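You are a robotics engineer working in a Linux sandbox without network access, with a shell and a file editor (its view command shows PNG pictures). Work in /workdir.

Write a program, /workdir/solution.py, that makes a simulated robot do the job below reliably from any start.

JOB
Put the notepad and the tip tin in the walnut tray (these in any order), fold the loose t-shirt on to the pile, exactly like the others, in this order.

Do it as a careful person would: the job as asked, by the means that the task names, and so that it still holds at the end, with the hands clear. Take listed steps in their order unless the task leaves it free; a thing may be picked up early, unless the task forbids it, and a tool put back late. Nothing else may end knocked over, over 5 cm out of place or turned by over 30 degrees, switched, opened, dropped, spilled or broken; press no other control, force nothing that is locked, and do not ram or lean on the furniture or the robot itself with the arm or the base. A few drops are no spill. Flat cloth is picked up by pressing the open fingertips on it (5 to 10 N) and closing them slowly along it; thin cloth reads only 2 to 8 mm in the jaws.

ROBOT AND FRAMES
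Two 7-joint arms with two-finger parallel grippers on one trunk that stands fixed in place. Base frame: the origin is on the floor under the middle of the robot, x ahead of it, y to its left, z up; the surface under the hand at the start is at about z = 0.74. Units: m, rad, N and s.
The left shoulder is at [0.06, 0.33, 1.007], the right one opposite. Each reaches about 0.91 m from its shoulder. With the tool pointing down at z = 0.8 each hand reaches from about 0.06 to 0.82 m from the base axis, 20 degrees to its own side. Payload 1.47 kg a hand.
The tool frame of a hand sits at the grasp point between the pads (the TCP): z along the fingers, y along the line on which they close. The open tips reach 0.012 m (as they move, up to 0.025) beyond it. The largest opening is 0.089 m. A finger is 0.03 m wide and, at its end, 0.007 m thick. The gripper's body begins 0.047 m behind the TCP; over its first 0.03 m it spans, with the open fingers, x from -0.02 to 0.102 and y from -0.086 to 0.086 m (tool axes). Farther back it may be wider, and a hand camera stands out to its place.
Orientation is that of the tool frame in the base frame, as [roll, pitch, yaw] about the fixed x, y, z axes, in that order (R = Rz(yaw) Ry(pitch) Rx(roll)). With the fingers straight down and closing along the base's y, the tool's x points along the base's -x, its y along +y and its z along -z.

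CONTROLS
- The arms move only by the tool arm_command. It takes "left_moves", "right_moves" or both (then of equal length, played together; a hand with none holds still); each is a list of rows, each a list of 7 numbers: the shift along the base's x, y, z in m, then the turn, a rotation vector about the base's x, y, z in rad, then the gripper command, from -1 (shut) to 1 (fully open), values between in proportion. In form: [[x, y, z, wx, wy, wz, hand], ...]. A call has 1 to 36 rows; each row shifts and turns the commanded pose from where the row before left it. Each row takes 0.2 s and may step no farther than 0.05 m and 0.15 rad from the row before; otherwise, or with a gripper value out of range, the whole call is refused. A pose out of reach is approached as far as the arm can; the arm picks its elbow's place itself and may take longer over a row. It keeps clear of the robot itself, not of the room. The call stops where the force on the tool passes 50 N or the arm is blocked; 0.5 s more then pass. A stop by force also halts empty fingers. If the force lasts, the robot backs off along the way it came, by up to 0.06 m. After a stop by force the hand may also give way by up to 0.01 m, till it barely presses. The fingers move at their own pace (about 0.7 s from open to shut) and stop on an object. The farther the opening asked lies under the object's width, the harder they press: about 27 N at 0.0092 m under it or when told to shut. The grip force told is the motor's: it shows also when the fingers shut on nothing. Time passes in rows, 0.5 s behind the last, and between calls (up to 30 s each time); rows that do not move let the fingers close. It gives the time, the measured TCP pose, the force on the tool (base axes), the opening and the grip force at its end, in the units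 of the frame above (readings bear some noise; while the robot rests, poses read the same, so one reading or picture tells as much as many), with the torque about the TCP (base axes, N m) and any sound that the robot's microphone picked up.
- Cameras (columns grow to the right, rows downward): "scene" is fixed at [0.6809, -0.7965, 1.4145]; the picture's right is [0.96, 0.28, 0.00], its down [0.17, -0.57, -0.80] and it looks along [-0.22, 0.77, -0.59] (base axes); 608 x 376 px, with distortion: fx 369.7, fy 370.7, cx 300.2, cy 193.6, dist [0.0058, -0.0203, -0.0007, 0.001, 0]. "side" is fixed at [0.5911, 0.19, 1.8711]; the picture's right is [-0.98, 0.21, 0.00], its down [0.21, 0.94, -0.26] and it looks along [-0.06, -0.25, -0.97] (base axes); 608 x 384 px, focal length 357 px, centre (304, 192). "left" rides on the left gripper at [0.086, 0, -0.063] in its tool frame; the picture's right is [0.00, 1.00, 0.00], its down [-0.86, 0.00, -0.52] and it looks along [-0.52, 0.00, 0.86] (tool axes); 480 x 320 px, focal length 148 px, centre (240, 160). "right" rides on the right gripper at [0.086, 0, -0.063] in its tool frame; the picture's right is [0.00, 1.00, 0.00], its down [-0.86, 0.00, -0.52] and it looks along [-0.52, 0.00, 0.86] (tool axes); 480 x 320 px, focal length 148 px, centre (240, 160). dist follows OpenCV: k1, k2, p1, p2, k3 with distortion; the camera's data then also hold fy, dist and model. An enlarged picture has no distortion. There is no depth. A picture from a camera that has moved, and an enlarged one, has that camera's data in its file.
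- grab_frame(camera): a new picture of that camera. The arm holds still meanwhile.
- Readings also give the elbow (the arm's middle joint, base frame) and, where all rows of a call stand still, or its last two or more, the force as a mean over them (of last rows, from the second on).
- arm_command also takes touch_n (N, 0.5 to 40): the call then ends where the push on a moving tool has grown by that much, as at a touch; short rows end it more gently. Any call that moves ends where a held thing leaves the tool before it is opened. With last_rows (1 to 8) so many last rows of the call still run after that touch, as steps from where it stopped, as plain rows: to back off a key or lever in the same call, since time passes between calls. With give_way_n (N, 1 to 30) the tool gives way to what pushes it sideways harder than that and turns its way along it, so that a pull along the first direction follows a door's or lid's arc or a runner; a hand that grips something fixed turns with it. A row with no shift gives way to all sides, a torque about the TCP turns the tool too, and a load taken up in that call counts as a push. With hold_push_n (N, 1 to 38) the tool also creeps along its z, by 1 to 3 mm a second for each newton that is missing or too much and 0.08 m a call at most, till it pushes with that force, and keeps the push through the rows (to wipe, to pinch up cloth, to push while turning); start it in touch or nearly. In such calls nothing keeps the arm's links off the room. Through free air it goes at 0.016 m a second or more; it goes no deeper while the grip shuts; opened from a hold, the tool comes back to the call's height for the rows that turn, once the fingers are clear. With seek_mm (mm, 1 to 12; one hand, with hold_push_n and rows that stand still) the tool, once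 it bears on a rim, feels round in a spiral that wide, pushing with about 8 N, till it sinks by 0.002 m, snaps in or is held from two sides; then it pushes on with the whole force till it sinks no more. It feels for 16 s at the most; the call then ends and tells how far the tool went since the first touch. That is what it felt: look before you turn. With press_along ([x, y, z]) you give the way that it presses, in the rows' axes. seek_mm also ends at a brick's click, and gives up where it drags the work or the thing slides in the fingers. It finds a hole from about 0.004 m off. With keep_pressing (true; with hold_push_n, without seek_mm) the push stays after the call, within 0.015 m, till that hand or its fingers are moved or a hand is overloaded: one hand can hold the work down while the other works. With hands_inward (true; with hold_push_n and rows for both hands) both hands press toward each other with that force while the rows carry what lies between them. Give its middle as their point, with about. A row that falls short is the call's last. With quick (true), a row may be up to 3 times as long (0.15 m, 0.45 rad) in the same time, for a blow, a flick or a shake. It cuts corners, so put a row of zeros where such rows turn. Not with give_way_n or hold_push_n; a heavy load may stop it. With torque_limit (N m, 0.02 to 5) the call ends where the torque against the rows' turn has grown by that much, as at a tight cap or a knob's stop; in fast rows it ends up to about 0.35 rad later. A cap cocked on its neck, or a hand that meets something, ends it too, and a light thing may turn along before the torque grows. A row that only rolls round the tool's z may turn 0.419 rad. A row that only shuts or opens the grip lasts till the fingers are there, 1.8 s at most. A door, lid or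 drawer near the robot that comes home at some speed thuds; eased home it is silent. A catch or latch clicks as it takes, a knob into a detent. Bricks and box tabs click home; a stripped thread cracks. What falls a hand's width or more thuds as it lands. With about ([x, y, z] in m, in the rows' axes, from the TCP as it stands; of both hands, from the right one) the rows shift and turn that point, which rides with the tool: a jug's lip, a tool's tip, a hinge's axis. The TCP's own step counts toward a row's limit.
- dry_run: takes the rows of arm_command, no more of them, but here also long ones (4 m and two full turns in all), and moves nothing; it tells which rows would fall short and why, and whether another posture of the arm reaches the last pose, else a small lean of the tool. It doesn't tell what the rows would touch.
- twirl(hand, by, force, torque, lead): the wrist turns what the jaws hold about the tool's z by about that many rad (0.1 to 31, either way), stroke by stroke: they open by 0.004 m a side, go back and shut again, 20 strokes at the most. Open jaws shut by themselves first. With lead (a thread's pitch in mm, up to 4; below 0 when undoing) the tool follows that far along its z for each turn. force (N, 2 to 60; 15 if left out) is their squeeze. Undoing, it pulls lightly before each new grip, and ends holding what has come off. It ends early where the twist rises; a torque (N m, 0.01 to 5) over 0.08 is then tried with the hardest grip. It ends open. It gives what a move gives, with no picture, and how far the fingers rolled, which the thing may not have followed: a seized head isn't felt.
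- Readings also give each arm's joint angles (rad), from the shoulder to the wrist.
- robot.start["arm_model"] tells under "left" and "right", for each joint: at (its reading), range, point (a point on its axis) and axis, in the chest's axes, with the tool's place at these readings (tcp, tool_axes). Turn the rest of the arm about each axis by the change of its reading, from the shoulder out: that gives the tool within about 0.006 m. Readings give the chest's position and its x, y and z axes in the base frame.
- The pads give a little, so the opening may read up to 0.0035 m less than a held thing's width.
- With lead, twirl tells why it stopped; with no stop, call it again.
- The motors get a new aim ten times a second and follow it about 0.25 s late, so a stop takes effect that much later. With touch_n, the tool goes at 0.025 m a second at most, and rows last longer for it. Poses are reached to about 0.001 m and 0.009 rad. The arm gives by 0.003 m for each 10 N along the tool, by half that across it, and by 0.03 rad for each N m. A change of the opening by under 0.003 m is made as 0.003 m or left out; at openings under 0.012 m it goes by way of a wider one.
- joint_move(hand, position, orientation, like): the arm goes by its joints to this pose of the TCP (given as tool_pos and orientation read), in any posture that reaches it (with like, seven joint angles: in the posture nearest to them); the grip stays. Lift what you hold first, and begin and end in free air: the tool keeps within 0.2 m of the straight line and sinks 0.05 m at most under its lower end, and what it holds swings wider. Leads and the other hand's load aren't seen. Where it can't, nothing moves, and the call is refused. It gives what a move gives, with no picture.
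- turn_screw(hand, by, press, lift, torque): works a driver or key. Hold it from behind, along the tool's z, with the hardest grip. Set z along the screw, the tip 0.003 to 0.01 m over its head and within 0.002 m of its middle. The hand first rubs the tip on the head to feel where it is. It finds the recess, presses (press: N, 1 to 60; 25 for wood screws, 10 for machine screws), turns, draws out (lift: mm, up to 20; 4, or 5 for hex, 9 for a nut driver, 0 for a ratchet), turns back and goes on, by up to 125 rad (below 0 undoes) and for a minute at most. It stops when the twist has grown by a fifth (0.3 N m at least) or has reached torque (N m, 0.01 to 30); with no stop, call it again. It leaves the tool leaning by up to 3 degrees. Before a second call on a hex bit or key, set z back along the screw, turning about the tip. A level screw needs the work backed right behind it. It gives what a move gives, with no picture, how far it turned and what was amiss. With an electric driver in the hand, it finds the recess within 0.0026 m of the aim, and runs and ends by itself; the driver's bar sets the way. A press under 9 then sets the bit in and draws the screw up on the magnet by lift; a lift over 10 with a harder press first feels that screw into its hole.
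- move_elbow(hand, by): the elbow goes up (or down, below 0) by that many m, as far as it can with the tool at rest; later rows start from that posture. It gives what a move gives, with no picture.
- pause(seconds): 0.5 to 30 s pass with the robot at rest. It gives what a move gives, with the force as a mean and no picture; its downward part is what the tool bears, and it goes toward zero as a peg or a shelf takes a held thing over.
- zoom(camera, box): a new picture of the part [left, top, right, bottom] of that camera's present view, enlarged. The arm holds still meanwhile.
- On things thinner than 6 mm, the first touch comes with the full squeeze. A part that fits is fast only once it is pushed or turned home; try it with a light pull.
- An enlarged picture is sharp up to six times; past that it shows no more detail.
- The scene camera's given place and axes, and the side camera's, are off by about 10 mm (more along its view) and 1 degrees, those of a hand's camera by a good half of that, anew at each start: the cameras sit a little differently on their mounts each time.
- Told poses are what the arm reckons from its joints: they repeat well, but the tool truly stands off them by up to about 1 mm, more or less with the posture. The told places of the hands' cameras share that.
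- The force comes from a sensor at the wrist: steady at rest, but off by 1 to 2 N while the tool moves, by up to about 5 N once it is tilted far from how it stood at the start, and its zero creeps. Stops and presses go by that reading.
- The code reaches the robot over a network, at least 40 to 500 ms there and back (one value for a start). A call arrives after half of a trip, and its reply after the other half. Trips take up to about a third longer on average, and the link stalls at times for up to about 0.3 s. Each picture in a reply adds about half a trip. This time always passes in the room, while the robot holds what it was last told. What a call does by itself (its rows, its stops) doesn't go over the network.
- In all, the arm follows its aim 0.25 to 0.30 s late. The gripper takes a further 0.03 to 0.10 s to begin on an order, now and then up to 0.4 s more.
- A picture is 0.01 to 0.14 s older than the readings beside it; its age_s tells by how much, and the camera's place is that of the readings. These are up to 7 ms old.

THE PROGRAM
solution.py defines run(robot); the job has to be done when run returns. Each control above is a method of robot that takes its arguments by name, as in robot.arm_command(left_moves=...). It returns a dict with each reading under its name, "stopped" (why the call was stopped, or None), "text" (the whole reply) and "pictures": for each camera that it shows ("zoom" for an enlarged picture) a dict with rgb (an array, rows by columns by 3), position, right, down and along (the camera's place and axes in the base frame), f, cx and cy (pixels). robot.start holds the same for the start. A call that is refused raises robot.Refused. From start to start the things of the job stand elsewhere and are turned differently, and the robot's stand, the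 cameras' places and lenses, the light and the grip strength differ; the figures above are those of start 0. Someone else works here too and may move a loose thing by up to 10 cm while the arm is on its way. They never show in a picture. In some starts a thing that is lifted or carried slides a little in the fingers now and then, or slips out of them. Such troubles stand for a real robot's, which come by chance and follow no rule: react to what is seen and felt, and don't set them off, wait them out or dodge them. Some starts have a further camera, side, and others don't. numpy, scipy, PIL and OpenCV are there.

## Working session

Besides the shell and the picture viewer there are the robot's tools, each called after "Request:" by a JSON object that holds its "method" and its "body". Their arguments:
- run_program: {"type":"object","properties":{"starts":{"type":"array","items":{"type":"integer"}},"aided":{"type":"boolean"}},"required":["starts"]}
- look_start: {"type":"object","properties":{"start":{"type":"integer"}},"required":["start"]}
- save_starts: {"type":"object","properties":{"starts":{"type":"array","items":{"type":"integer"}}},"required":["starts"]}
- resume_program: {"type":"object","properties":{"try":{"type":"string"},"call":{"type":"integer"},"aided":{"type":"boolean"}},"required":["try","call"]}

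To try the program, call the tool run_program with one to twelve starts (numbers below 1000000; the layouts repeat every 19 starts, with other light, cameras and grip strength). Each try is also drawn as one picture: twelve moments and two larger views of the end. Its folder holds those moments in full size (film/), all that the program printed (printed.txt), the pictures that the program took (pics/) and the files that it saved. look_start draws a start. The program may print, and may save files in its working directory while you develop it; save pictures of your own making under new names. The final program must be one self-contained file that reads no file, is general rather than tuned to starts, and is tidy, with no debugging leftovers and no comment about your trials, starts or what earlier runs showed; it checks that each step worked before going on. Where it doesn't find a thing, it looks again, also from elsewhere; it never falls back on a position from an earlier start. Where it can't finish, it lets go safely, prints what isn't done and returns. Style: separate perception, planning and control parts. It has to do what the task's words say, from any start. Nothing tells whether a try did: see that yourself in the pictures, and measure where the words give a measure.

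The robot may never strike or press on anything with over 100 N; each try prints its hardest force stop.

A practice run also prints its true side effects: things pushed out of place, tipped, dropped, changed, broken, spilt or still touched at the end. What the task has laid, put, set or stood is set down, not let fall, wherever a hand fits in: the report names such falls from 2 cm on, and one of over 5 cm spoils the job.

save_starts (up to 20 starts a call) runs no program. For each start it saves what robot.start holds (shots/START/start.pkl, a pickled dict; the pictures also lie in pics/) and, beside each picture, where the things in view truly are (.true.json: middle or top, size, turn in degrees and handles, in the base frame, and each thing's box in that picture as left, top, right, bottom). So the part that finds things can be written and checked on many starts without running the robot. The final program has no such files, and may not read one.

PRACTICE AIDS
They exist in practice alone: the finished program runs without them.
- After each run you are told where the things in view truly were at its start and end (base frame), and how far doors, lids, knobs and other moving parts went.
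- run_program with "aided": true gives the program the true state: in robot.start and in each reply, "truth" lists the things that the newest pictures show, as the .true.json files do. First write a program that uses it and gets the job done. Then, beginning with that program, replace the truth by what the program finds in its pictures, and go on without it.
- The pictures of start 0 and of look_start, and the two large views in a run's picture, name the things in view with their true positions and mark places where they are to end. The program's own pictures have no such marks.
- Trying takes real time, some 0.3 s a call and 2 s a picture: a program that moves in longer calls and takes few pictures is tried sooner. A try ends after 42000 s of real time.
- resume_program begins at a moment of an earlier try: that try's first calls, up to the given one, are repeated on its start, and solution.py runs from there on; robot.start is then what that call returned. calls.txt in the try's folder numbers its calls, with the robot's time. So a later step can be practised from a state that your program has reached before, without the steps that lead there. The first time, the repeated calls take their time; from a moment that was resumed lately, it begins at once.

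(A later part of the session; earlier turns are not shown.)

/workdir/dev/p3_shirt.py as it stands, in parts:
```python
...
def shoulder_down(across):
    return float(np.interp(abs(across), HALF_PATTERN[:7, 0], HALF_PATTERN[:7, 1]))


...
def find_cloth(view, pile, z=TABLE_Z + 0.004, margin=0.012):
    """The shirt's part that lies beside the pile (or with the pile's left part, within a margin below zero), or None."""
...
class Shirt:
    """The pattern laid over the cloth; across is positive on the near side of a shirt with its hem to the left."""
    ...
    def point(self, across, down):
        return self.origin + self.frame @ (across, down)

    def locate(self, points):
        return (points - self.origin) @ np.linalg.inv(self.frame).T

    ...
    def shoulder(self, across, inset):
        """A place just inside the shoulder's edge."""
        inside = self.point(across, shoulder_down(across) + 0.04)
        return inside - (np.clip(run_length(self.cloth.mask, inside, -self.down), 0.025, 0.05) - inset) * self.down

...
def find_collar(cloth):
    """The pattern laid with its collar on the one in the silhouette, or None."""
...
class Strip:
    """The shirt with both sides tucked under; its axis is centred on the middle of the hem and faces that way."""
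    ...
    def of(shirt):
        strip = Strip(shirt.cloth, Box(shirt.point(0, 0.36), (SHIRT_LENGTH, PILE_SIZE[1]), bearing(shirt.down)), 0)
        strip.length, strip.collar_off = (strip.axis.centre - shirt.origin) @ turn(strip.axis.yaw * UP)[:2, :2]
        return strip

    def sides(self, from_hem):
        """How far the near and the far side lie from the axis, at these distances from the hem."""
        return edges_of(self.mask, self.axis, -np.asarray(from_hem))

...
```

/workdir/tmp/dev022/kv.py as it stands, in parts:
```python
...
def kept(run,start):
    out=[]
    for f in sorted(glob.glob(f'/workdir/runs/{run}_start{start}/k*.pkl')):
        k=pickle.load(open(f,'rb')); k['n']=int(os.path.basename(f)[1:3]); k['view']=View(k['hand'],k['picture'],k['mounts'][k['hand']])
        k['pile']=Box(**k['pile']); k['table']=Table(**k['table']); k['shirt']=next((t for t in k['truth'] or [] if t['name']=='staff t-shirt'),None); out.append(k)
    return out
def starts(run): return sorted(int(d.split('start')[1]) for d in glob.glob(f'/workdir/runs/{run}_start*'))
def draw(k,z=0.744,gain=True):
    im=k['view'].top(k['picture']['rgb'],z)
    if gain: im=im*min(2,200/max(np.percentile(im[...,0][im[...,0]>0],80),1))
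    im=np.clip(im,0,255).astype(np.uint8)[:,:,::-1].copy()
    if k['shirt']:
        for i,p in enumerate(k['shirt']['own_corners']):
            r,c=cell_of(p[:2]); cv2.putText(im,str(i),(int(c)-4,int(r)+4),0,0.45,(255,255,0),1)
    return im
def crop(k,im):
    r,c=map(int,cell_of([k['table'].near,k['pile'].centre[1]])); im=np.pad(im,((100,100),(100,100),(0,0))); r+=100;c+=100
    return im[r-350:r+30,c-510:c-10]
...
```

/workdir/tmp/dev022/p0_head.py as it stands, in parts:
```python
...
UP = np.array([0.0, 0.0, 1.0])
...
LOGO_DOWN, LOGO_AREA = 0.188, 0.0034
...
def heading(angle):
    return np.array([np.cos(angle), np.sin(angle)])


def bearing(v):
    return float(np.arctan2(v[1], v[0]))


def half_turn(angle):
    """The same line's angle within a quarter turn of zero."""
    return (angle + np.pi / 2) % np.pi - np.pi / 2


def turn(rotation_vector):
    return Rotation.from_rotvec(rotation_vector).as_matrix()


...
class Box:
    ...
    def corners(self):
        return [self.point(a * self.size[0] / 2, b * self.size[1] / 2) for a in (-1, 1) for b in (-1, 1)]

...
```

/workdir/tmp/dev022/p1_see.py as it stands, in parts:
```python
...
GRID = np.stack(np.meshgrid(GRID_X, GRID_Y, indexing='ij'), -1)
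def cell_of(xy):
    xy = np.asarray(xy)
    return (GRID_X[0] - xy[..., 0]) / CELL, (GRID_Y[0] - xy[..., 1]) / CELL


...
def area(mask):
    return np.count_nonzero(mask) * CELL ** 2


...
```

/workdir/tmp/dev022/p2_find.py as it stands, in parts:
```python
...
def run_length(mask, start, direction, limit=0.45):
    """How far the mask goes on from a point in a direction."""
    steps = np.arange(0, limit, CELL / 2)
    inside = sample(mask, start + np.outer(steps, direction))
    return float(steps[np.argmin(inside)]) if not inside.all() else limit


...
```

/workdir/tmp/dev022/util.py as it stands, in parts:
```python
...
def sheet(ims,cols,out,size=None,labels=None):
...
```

```bash
cd /workdir; cat > tmp/dg.py <<'EOF'
exec(open('/workdir/dev/kv.py').read().split("if __name__")[0])
import re
def by_logo(cloth,sleeve,corner):
    if area(cloth.logo)<0.7*LOGO_AREA: return None
    pts=GRID[cloth.logo]; yaw0=bearing(corner-sleeve)-0.86
    yaw=yaw0+half_turn(bearing(np.linalg.eigh(np.cov(pts.T))[1][:,1])-yaw0)
    frame=np.column_stack([heading(yaw+np.pi/2),heading(yaw)])
    s=Shirt(cloth,pts.mean(0)-frame@(0,LOGO_DOWN),frame); s.dy=yaw-yaw0
    s.beyond=run_length(cloth.mask,s.point(0.19,shoulder_down(0.19)+0.08),-s.down)-0.08
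    return s
ims=[];labs=[]
for run in sys.argv[1:]:
  for s in starts(run):
    log=open(f'/workdir/runs/{run}_start{s}/log.txt').read().split('\n')
    for k in kept(run,s):
        if k['tag']!='diag': continue
        i=next(i for i,l in enumerate(log) if f"KEEP {k['n']} diag" in l)
        rows=[l for l in log[:i] if re.match(r'\d+ \[',l) and 't=None' not in l]
        l=next(l for l in rows[::-1] if all(float(w)<0.012 for w in re.findall(r'\] w([\d.]+)',l)))
        corner,end=[np.array(eval(p))[:2] for p in re.findall(r'\| (\[[^\]]*\])',l)]
        on=end[1]<max(c[1] for c in k['pile'].corners())-0.105
        cloth=find_cloth(k['view'],k['pile'],margin=-1 if on else 0.012)
        a=find_collar(cloth); b=by_logo(cloth,end,corner)
        if not b: continue
        im=draw(k)
        def mark(p,col): r,c=cell_of(p); cv2.circle(im,(int(c),int(r)),5,col,-1)
        if a: mark(a.shoulder(0.19,0.02),(0,255,0))
        mark(b.shoulder(0.19,0.02),(255,255,0)); mark(b.point(0,0),(255,0,255))
        print(run,s,k['n'],'dyaw %.2f beyond %.3f'%(b.dy,b.beyond),'corner',b.locate(corner).round(2),'sleeve',b.locate(end).round(2),'logo %.2f'%(area(cloth.logo)/LOGO_AREA),'diff',a and (b.shoulder(.19,.02)-a.shoulder(.19,.02)).round(3))
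        if not a or on: ims.append(crop(k,im)); labs.append(f"{run} {s}:{k['n']}")
sheet(ims,4,'/workdir/tmp/a.png',size=(450,342),labels=labs)
EOF
python3 tmp/dg.py 019 022
```

```text
019 0 3 dyaw 0.05 beyond -0.003 corner [0.23 0.63] sleeve [-0.34  0.09] logo 1.04 diff [ 0.001 -0.002]
019 1 3 dyaw 0.05 beyond -0.008 corner [0.23 0.65] sleeve [-0.34  0.1 ] logo 0.97 diff [-0.005  0.01 ]
019 2 3 dyaw 0.05 beyond -0.005 corner [0.25 0.64] sleeve [-0.34  0.08] logo 0.97 diff [-0.    -0.001]
019 3 3 dyaw 0.04 beyond -0.001 corner [0.23 0.61] sleeve [-0.33  0.09] logo 0.96 diff [-0.     0.004]
019 3 15 dyaw -1.43 beyond -0.017 corner [0.26 0.17] sleeve [-0.28  0.63] logo 0.90 diff [-0.003  0.002]
019 5 3 dyaw -0.01 beyond 0.001 corner [0.25 0.61] sleeve [-0.34  0.12] logo 1.00 diff [-0.002  0.007]
019 7 3 dyaw 0.07 beyond -0.011 corner [0.22 0.63] sleeve [-0.33  0.08] logo 0.91 diff [ 0.001 -0.006]
019 8 3 dyaw 0.07 beyond -0.003 corner [0.22 0.62] sleeve [-0.32  0.09] logo 0.98 diff [ 0.    -0.001]
019 8 11 dyaw 0.75 beyond -0.031 corner [-0.01  0.4 ] sleeve [-0.09 -0.28] logo 0.73 diff None
019 10 12 dyaw 0.04 beyond 0.009 corner [0.24 0.65] sleeve [-0.34  0.11] logo 0.96 diff [-0.     0.001]
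019 18 3 dyaw 0.06 beyond 0.002 corner [0.23 0.62] sleeve [-0.33  0.08] logo 1.03 diff [ 0.003 -0.007]
022 21 4 dyaw 0.04 beyond -0.001 corner [0.23 0.62] sleeve [-0.33  0.1 ] logo 0.99 diff [-0.001  0.006]
022 21 14 dyaw 0.07 beyond -0.018 corner [0.21 0.65] sleeve [-0.33  0.11] logo 0.95 diff [-0.005  0.011]
022 22 4 dyaw 0.05 beyond -0.004 corner [0.23 0.61] sleeve [-0.33  0.07] logo 0.95 diff [-0.002  0.002]
022 22 14 dyaw 0.03 beyond -0.009 corner [0.24 0.64] sleeve [-0.34  0.11] logo 0.95 diff [-0.001  0.002]
022 24 14 dyaw 0.05 beyond -0.001 corner [0.22 0.66] sleeve [-0.34  0.11] logo 0.98 diff [-0.     0.004]
022 26 4 dyaw 0.01 beyond 0.001 corner [0.25 0.61] sleeve [-0.33  0.11] logo 1.04 diff [-0.001  0.006]
022 26 14 dyaw 0.06 beyond 0.006 corner [0.23 0.64] sleeve [-0.34  0.09] logo 1.07 diff None
022 26 15 dyaw 0.16 beyond 0.007 corner [0.25 0.65] sleeve [-0.24  0.06] logo 0.98 diff [ 0.    -0.001]
022 27 4 dyaw 0.06 beyond -0.002 corner [0.22 0.62] sleeve [-0.33  0.08] logo 0.90 diff [ 0.001 -0.006]
022 27 11 dyaw 0.02 beyond 0.007 corner [0.24 0.63] sleeve [-0.33  0.12] logo 0.89 diff [-0.002  0.   ]
022 29 4 dyaw 0.04 beyond 0.000 corner [0.23 0.63] sleeve [-0.34  0.1 ] logo 0.91 diff [ 0.002 -0.002]
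022 29 14 dyaw 0.08 beyond 0.004 corner [0.23 0.65] sleeve [-0.32  0.1 ] logo 0.94 diff [-0.006  0.009]
022 32 4 dyaw 0.06 beyond -0.007 corner [0.23 0.65] sleeve [-0.34  0.1 ] logo 0.97 diff [-0.002  0.002]
022 32 14 dyaw 0.13 beyond 0.003 corner [0.17 0.64] sleeve [-0.33  0.08] logo 0.98 diff None
022 32 15 dyaw 0.29 beyond 0.003 corner [0.18 0.64] sleeve [-0.22  0.02] logo 0.92 diff None
022 32 16 dyaw 0.42 beyond -0.012 corner [0.17 0.66] sleeve [-0.14 -0.  ] logo 0.85 diff None
022 32 20 dyaw 0.05 beyond 0.006 corner [0.17 0.57] sleeve [-0.34  0.08] logo 1.01 diff None
022 32 21 dyaw 0.22 beyond -0.001 corner [0.19 0.57] sleeve [-0.23  0.  ] logo 0.91 diff None
022 32 22 dyaw 0.45 beyond -0.018 corner [0.15 0.59] sleeve [-0.13 -0.07] logo 0.80 diff None
022 33 4 dyaw 0.66 beyond -0.080 corner [-0.04  0.82] sleeve [-0.2   0.07] logo 1.93 diff None
022 33 15 dyaw 0.36 beyond -0.080 corner [0.19 0.81] sleeve [-0.18  0.14] logo 1.87 diff None
022 33 19 dyaw 0.15 beyond -0.052 corner [0.33 0.86] sleeve [-0.16  0.29] logo 1.07 diff None
022 35 4 dyaw 0.05 beyond -0.002 corner [0.23 0.62] sleeve [-0.32  0.1 ] logo 0.95 diff [-0.002  0.004]
022 35 14 dyaw 0.06 beyond 0.004 corner [0.23 0.66] sleeve [-0.34  0.11] logo 0.94 diff [-0.    -0.001]
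022 36 4 dyaw 0.62 beyond -0.080 corner [-0.    0.82] sleeve [-0.19  0.08] logo 1.86 diff None
022 36 8 dyaw 0.75 beyond -0.080 corner [-0.11  0.68] sleeve [-0.18 -0.01] logo 2.00 diff None
022 36 11 dyaw -0.32 beyond -0.080 corner [0.49 0.58] sleeve [-0.1   0.34] logo 1.06 diff None
022 36 15 dyaw -0.38 beyond -0.080 corner [0.6  0.59] sleeve [-0.1   0.34] logo 1.06 diff None
```

View /workdir/tmp/a.png

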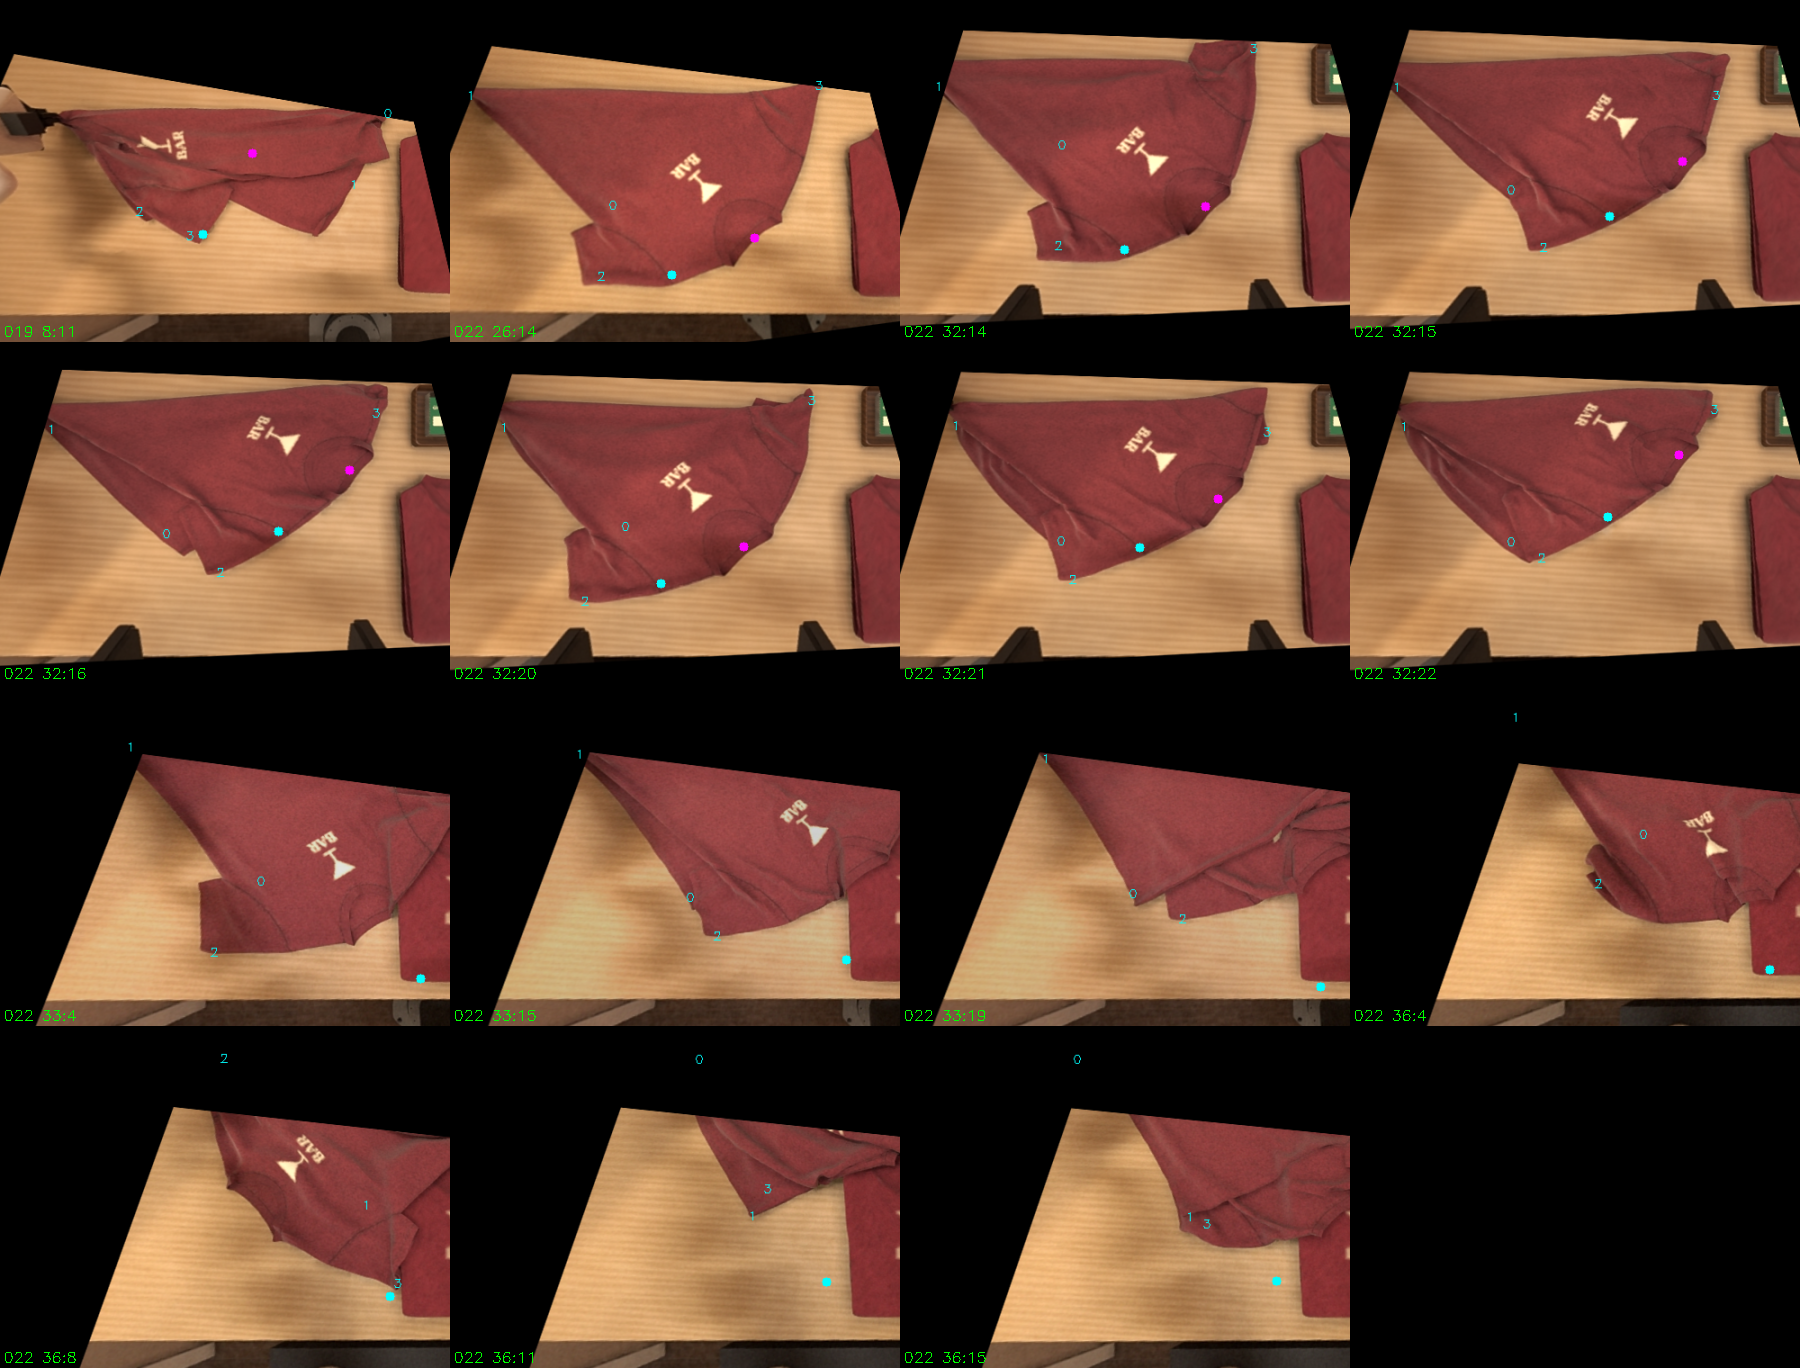

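```bash
cd /workdir; cat > tmp/un.py <<'EOF'
exec(open('/workdir/dev/kv.py').read().split("if __name__")[0])
np.set_printoptions(precision=3,suppress=True,linewidth=200,floatmode='fixed',sign=' ')
run=sys.argv[1]
for s in sys.argv[2:] or starts(run):
    K=kept(run,s)
    for i,k in enumerate(K):
        if k['tag']=='after':
            P=k['pile']; t=k['shirt']; j=[q for q in K[:i] if q['tag']=='see'][-1]
            if not t or not j['shirt']: continue
            a=np.array(j['shirt']['own_corners'])[:,:2]; n=np.array(j['shirt']['neck'])[:2]
            sh=find_collar(find_cloth(j['view'],P))
            if not sh: continue
            st=Strip.of(sh); ax=turn(st.axis.yaw*UP)[:2,:2]
            before=-((a-st.axis.centre)@ax)[:,1]; 
            after=((np.array(t['own_corners'])[:,:2]-P.centre)@turn(P.yaw*UP)[:2,:2])
            w=st.sides([0.03,0.32,0.6]).sum(0); sd=st.sides([0.03,0.32,0.6])
            print(s,k['n'],'strip hem/mid/sh',w,'corners',before,'->',after[:,1],'hem x',after[:2,0],'hem unroll %.3f'%(((after[0,1]-after[1,1])-(before[0]-before[1]))/2),'sleeve %.3f'%(((after[3,1]-after[2,1])-(before[3]-before[2]))/2))
EOF
python3 tmp/un.py 022
```

```text
21 8 strip hem/mid/sh [ 0.294  0.284  0.296] corners [ 0.068 -0.086  0.042 -0.041] -> [ 0.048 -0.125 -0.046  0.061] hem x [ 0.101  0.115] hem unroll 0.010 sleeve 0.095
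21 18 strip hem/mid/sh [ 0.292  0.283  0.294] corners [ 0.060 -0.079  0.047 -0.043] -> [ 0.075 -0.118 -0.034 -0.020] hem x [ 0.105  0.119] hem unroll 0.027 sleeve 0.052
22 8 strip hem/mid/sh [ 0.291  0.276  0.290] corners [ 0.054 -0.074  0.046 -0.053] -> [ 0.067 -0.101 -0.024 -0.006] hem x [ 0.081  0.116] hem unroll 0.021 sleeve 0.058
24 18 strip hem/mid/sh [ 0.277  0.269  0.277] corners [ 0.062 -0.067  0.058 -0.067] -> [ 0.087 -0.091 -0.023 -0.024] hem x [ 0.085  0.109] hem unroll 0.025 sleeve 0.062
26 8 strip hem/mid/sh [ 0.287  0.279  0.305] corners [ 0.078 -0.058  0.038 -0.037] -> [ 0.098 -0.065 -0.037  0.035] hem x [ 0.117  0.117] hem unroll 0.014 sleeve 0.074
26 19 strip hem/mid/sh [ 0.293  0.283  0.297] corners [ 0.068 -0.094  0.032 -0.048] -> [ 0.094 -0.122 -0.039  0.085] hem x [ 0.122  0.130] hem unroll 0.027 sleeve 0.102
27 15 strip hem/mid/sh [ 0.287  0.285  0.294] corners [ 0.043 -0.061  0.050 -0.062] -> [ 0.054 -0.081 -0.025 -0.012] hem x [ 0.123  0.107] hem unroll 0.015 sleeve 0.063
29 8 strip hem/mid/sh [ 0.295  0.288  0.298] corners [ 0.063 -0.078  0.039 -0.056] -> [ 0.075 -0.126 -0.027  0.027] hem x [ 0.124  0.100] hem unroll 0.030 sleeve 0.074
29 18 strip hem/mid/sh [ 0.269  0.261  0.275] corners [ 0.066 -0.028  0.061 -0.044] -> [ 0.080 -0.083 -0.018  0.007] hem x [ 0.103  0.121] hem unroll 0.034 sleeve 0.065
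32 8 strip hem/mid/sh [ 0.278  0.257  0.274] corners [ 0.055 -0.067  0.071 -0.059] -> [ 0.078 -0.108  0.012 -0.026] hem x [ 0.111  0.117] hem unroll 0.032 sleeve 0.046
35 8 strip hem/mid/sh [ 0.300  0.288  0.300] corners [ 0.075 -0.097  0.040 -0.024] -> [ 0.088 -0.101 -0.031  0.030] hem x [ 0.116  0.116] hem unroll 0.009 sleeve 0.063
35 18 strip hem/mid/sh [ 0.281  0.269  0.286] corners [ 0.064 -0.078  0.055 -0.054] -> [ 0.088 -0.117  0.004  0.001] hem x [ 0.115  0.130] hem unroll 0.032 sleeve 0.053
```

```bash
cd /workdir; ls; ls dev tmp; wc -l dev/*.py; cat dev/build.sh; cat dev/p0_head.py dev/p1_see.py
```

```text
__pycache__
dev
pics
runs
shots
solution.py
start0
tmp
dev:
build.sh
e1.py
e10.py
e11.py
e2.py
e3.py
e4.py
e5.py
e6.py
e7.py
e8.py
e9.py
ed.py
kv.py
lg.sh
lib0.py
mk.sh
p0_head.py
p1_see.py
p2_find.py
p3_shirt.py
p4_plan.py
p5_ctl.py
p6_job.py
p7_fold.py
p8_dev.py
util.py

tmp:
a.png
af.py
af2.py
air.py
air2.py
air3.py
air4.py
b.png
c1.py
c2.py
c3.py
cal.py
cp.py
dev017
dev019
dev022
dg.py
dry.py
ed1.py
ed2.py
ed3.py
ed4.py
ed5.py
ed6.py
ed7.py
ed8.py
ed9.py
f1.py
f2.py
fo.py
g1.py
h1.py
lean.py
log.txt
m1.py
mk
mock.py
mounts.pkl
nh.py
pat.py
pl.py
q.py
scene0.png
scene1.png
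sh.py
side0.png
side1.png
sn.py
sv.py
sv2.py
tips.py
un.py
v1.py
    17 dev/e1.py
    47 dev/e10.py
    21 dev/e11.py
    30 dev/e2.py
    45 dev/e3.py
    39 dev/e4.py
    23 dev/e5.py
    20 dev/e6.py
    24 dev/e7.py
    16 dev/e8.py
    32 dev/e9.py
     8 dev/ed.py
    31 dev/kv.py
   199 dev/lib0.py
   125 dev/p0_head.py
   131 dev/p1_see.py
   110 dev/p2_find.py
   253 dev/p3_shirt.py
   232 dev/p4_plan.py
   194 dev/p5_ctl.py
   168 dev/p6_job.py
   349 dev/p7_fold.py
    70 dev/p8_dev.py
    42 dev/util.py
  2226 total
#!/bin/bash
cd /workdir/dev
if [ "$1" = final ]; then cat p[0-7]_*.py | grep -v '# DEV$' > ../solution.py
else cat p[0-8]_*.py "$@" > ../solution.py; fi
python3 -m py_compile ../solution.py; wc -l ../solution.py
"""Put the notepad and the tip tin in the tray, then fold the t-shirt on to the pile.

The shirt is hung from a hem corner, spread along its diagonal, laid flat and
face up, its two sides are tucked under, and the strip is picked up across its
middle and laid on the pile.  Every stage is checked by camera or by the
fingers' opening; a stage that went wrong sends the shirt back to be spread anew.
"""
import re
from contextlib import suppress
from dataclasses import dataclass

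import cv2
import numpy as np
from scipy import ndimage, optimize
from scipy.spatial import cKDTree
from scipy.spatial.transform import Rotation

# ----------------------------------------------------------------------------
# The robot and the things of the job (m, rad, N)
# ----------------------------------------------------------------------------

LEFT, RIGHT = HANDS = ('left', 'right')
SHOULDER = {LEFT: np.array([0.06, 0.33, 1.007]), RIGHT: np.array([0.06, -0.33, 1.007])}
OTHER = {LEFT: RIGHT, RIGHT: LEFT}
WRIST_CLEARANCE = 0.22  # from the other arm's foot
ARM_SPAN, WRIST_LENGTH, WRIST_OFFSET = 0.649, 0.247, 0.076
FULL_OPENING = 0.089
TABLE_Z = 0.74
UP = np.array([0.0, 0.0, 1.0])

TRAY_SIZE, TRAY_HEIGHT, TRAY_FLOOR = (0.13, 0.2), 0.022, 0.004
PILE_SIZE = (0.372, 0.286)


@dataclass(frozen=True)
class Item:
    name: str
    length: float
    width: float
    height: float
    place: float  # where it goes in the tray, along the tray's length


TIN = Item('tip tin', 0.05, 0.05, 0.036, -0.05)
NOTEPAD = Item('notepad', 0.09, 0.055, 0.016, 0.04)

# Half the outline of the open shirt as (across, down), from between the collar's peaks.
HALF_PATTERN = np.array([(0, 0.022), (0.04, 0.017), (0.065, 0.008), (0.078, 0), (0.092, 0.016),
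                         (0.209, 0.061), (0.366, 0.17), (0.295, 0.285), (0.25, 0.275),
                         (0.25, 0.68), (0, 0.68)])
SHIRT_HALF_WIDTH, SHIRT_LENGTH = HALF_PATTERN[-2]
LOGO_DOWN, LOGO_AREA = 0.188, 0.0034
NEAR, FAR = 1, -1  # the sides of a shirt that lies with its hem to the left
STRIP_WIDTH = 0.26  # with the sides tucked under; its ends widen to the pile's width as they hang


class Mishap(Exception):
    """A step did not work out."""


# ----------------------------------------------------------------------------
# Geometry
# ----------------------------------------------------------------------------

def norm(v):
    return float(np.linalg.norm(v))


def unit(v):
    return np.asarray(v, float) / max(norm(v), 1e-9)


def heading(angle):
    return np.array([np.cos(angle), np.sin(angle)])


def bearing(v):
    return float(np.arctan2(v[1], v[0]))


def half_turn(angle):
    """The same line's angle within a quarter turn of zero."""
    return (angle + np.pi / 2) % np.pi - np.pi / 2


def turn(rotation_vector):
    return Rotation.from_rotvec(rotation_vector).as_matrix()


def at(xy, z):
    return np.array([xy[0], xy[1], z], float)


@dataclass
class Box:
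    """A rectangle on the table; yaw is the direction of its first size."""
    centre: np.ndarray
    size: tuple
    yaw: float

    def point(self, ahead, left=0.0):
        return self.centre + ahead * heading(self.yaw) + left * heading(self.yaw + np.pi / 2)

    def corners(self):
        return [self.point(a * self.size[0] / 2, b * self.size[1] / 2) for a in (-1, 1) for b in (-1, 1)]

    def measures(self, size, tolerance):
        return bool(np.all(abs(np.sort(self.size) - np.sort(size)) < tolerance))

    def beyond(self, points):
        """How far points lie outside the rectangle (below zero inside)."""
        d = np.asarray(points) - self.centre
        return np.maximum(abs(d @ heading(self.yaw)) - self.size[0] / 2,
                          abs(d @ heading(self.yaw + np.pi / 2)) - self.size[1] / 2)

    @staticmethod
    def around(points):
        """The smallest rectangle round the points, with its first size nearest to x."""
        centre, size, degrees = cv2.minAreaRect(np.asarray(points, np.float32) * 1000)
        yaw, size = half_turn(np.radians(degrees)), np.array(size) / 1000
        if abs(yaw) > np.pi / 4:
            yaw, size = half_turn(yaw + np.pi / 2), size[::-1]
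        return Box(np.array(centre) / 1000, tuple(size), yaw)


# ----------------------------------------------------------------------------
# Perception: pictures, top views and colours
# ----------------------------------------------------------------------------

CELL = 0.002
GRID_X, GRID_Y = np.arange(1.2, 0.05, -CELL), np.arange(1.3, -0.7, -CELL)
GRID = np.stack(np.meshgrid(GRID_X, GRID_Y, indexing='ij'), -1)


def cell_of(xy):
    xy = np.asarray(xy)
    return (GRID_X[0] - xy[..., 0]) / CELL, (GRID_Y[0] - xy[..., 1]) / CELL


def sample(grid, xy):
    """Values of a top view at places on the table."""
    rows, cols = cell_of(np.atleast_2d(xy))
    return grid[np.clip(np.rint(rows).astype(int), 0, grid.shape[0] - 1),
                np.clip(np.rint(cols).astype(int), 0, grid.shape[1] - 1)]


def disc(radius):
    cells = 2 * int(round(radius / CELL)) + 1
    return cv2.getStructuringElement(cv2.MORPH_ELLIPSE, (cells, cells))


def opened(mask, radius):
    return cv2.morphologyEx(mask.astype(np.uint8), cv2.MORPH_OPEN, disc(radius)) > 0


def closed(mask, radius):
    return cv2.morphologyEx(mask.astype(np.uint8), cv2.MORPH_CLOSE, disc(radius)) > 0


def filled(mask):
    outlines, _ = cv2.findContours(mask.astype(np.uint8), cv2.RETR_EXTERNAL, cv2.CHAIN_APPROX_SIMPLE)
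    return cv2.drawContours(np.zeros(mask.shape, np.uint8), outlines, -1, 1, cv2.FILLED) > 0


def hull(mask):
    corners = cv2.convexHull(cv2.findNonZero(mask.astype(np.uint8)))
    return cv2.fillConvexPoly(np.zeros(mask.shape, np.uint8), corners, 1) > 0


def depth_in(mask):
    return cv2.distanceTransform(mask.astype(np.uint8), cv2.DIST_L2, 5) * CELL


def area(mask):
    return np.count_nonzero(mask) * CELL ** 2


def blobs(mask, least):
    """The connected parts of a top view's mask of at least that area, largest first."""
    _, labels, stats, _ = cv2.connectedComponentsWithStats(mask.astype(np.uint8))
    sizes = stats[1:, cv2.CC_STAT_AREA] * CELL ** 2
    return [labels == k + 1 for k in np.argsort(-sizes)[:8] if sizes[k] >= least]


class View:
    """A hand camera's picture; mount corrects the camera's told place and axes."""

    def __init__(self, hand, picture, mount):
        self.hand, self.picture = hand, picture
        self.position, self.matrix = self.camera(mount)
        self.rgb = cv2.GaussianBlur(np.asarray(picture['rgb'], np.float32), (0, 0), 0.7)
        r, g, b = np.moveaxis(self.rgb + 6, -1, 0)
        self.light = g
        self.warmth, self.yellow = (r - g) / (r + g), (g - b) / (g + b)
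        self.redness, self.blue = self.warmth - self.yellow, b / r

    def camera(self, mount):
        p = self.picture
        axes = np.array([p['right'], p['down'], p['along']], float).T
        lens = np.array([[p['f'], 0, p['cx'] - 0.5], [0, p['f'], p['cy'] - 0.5], [0, 0, 1]])
        turned = axes @ Rotation.from_rotvec(mount[3:]).as_matrix()
        return np.asarray(p['position']) + axes @ mount[:3], lens @ turned.T

    def pixel(self, point, mount=None):
        position, matrix = (self.position, self.matrix) if mount is None else self.camera(mount)
        q = matrix @ (point - position)
        return q[:2] / q[2]

    def top(self, layer, z):
        """A layer of the picture as seen from above, for what lies at height z."""
        corner = np.array([GRID_X[0], GRID_Y[0], z]) - self.position
        warp = self.matrix @ np.column_stack([(0, -CELL, 0), (-CELL, 0, 0), corner])
        top = cv2.warpPerspective(np.asarray(layer, np.float32), warp, (len(GRID_Y), len(GRID_X)),
                                  flags=cv2.INTER_LINEAR | cv2.WARP_INVERSE_MAP)
        depth = np.add.outer(warp[2, 1] * np.arange(len(GRID_X)), warp[2, 0] * np.arange(len(GRID_Y)))
        top[depth + warp[2, 2] < 0.01] = 0
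        return top

    def covers(self, box, z):
        """Whether the picture shows all of a rectangle at height z."""
        rows, cols = self.light.shape
        pixels = np.array([self.pixel(at(corner, z)) for corner in box.corners()])
        return bool(np.all(pixels > 2) and np.all(pixels < (cols - 3, rows - 3)))

    def footprint(self, mask, low, high):
        """The ground plan of an upright thing between two heights, from its silhouette."""
        return (self.top(mask, low) > 0.5) & (self.top(mask, high) > 0.5)

    def cloth(self):
        """Where the picture shows shirt cloth, as a share from 0 to 1."""
        return np.clip((self.redness - 0.13) / 0.1 + 0.5, 0, 1)


def calibrate(sightings, guesses):
    """Fit both cameras' mounts to (view, landmark, pixel) sightings of fixed landmarks.

    Returns the mounts, the landmarks' places and each sighting's miss in pixels.
    """
    names = list(guesses)
    spread = np.tile([0.006] * 3 + [0.01] * 3, 2)

    def unpack(values):
        return dict(zip(HANDS, values[:12].reshape(2, 6))), dict(zip(names, values[12:].reshape(-1, 3)))

    def misses(values):
        mounts, marks = unpack(values)
        return np.array([view.pixel(marks[name], mounts[view.hand]) - pixel for view, name, pixel in sightings])

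    def residuals(values):
        return np.r_[misses(values).ravel() / 0.4, values[:12] / spread]

    start = np.r_[np.zeros(12), np.ravel([guesses[name] for name in names])]
    values = optimize.least_squares(residuals, start, loss='soft_l1', f_scale=2, x_scale=0.01).x
    return (*unpack(values), np.linalg.norm(misses(values), axis=1))
```

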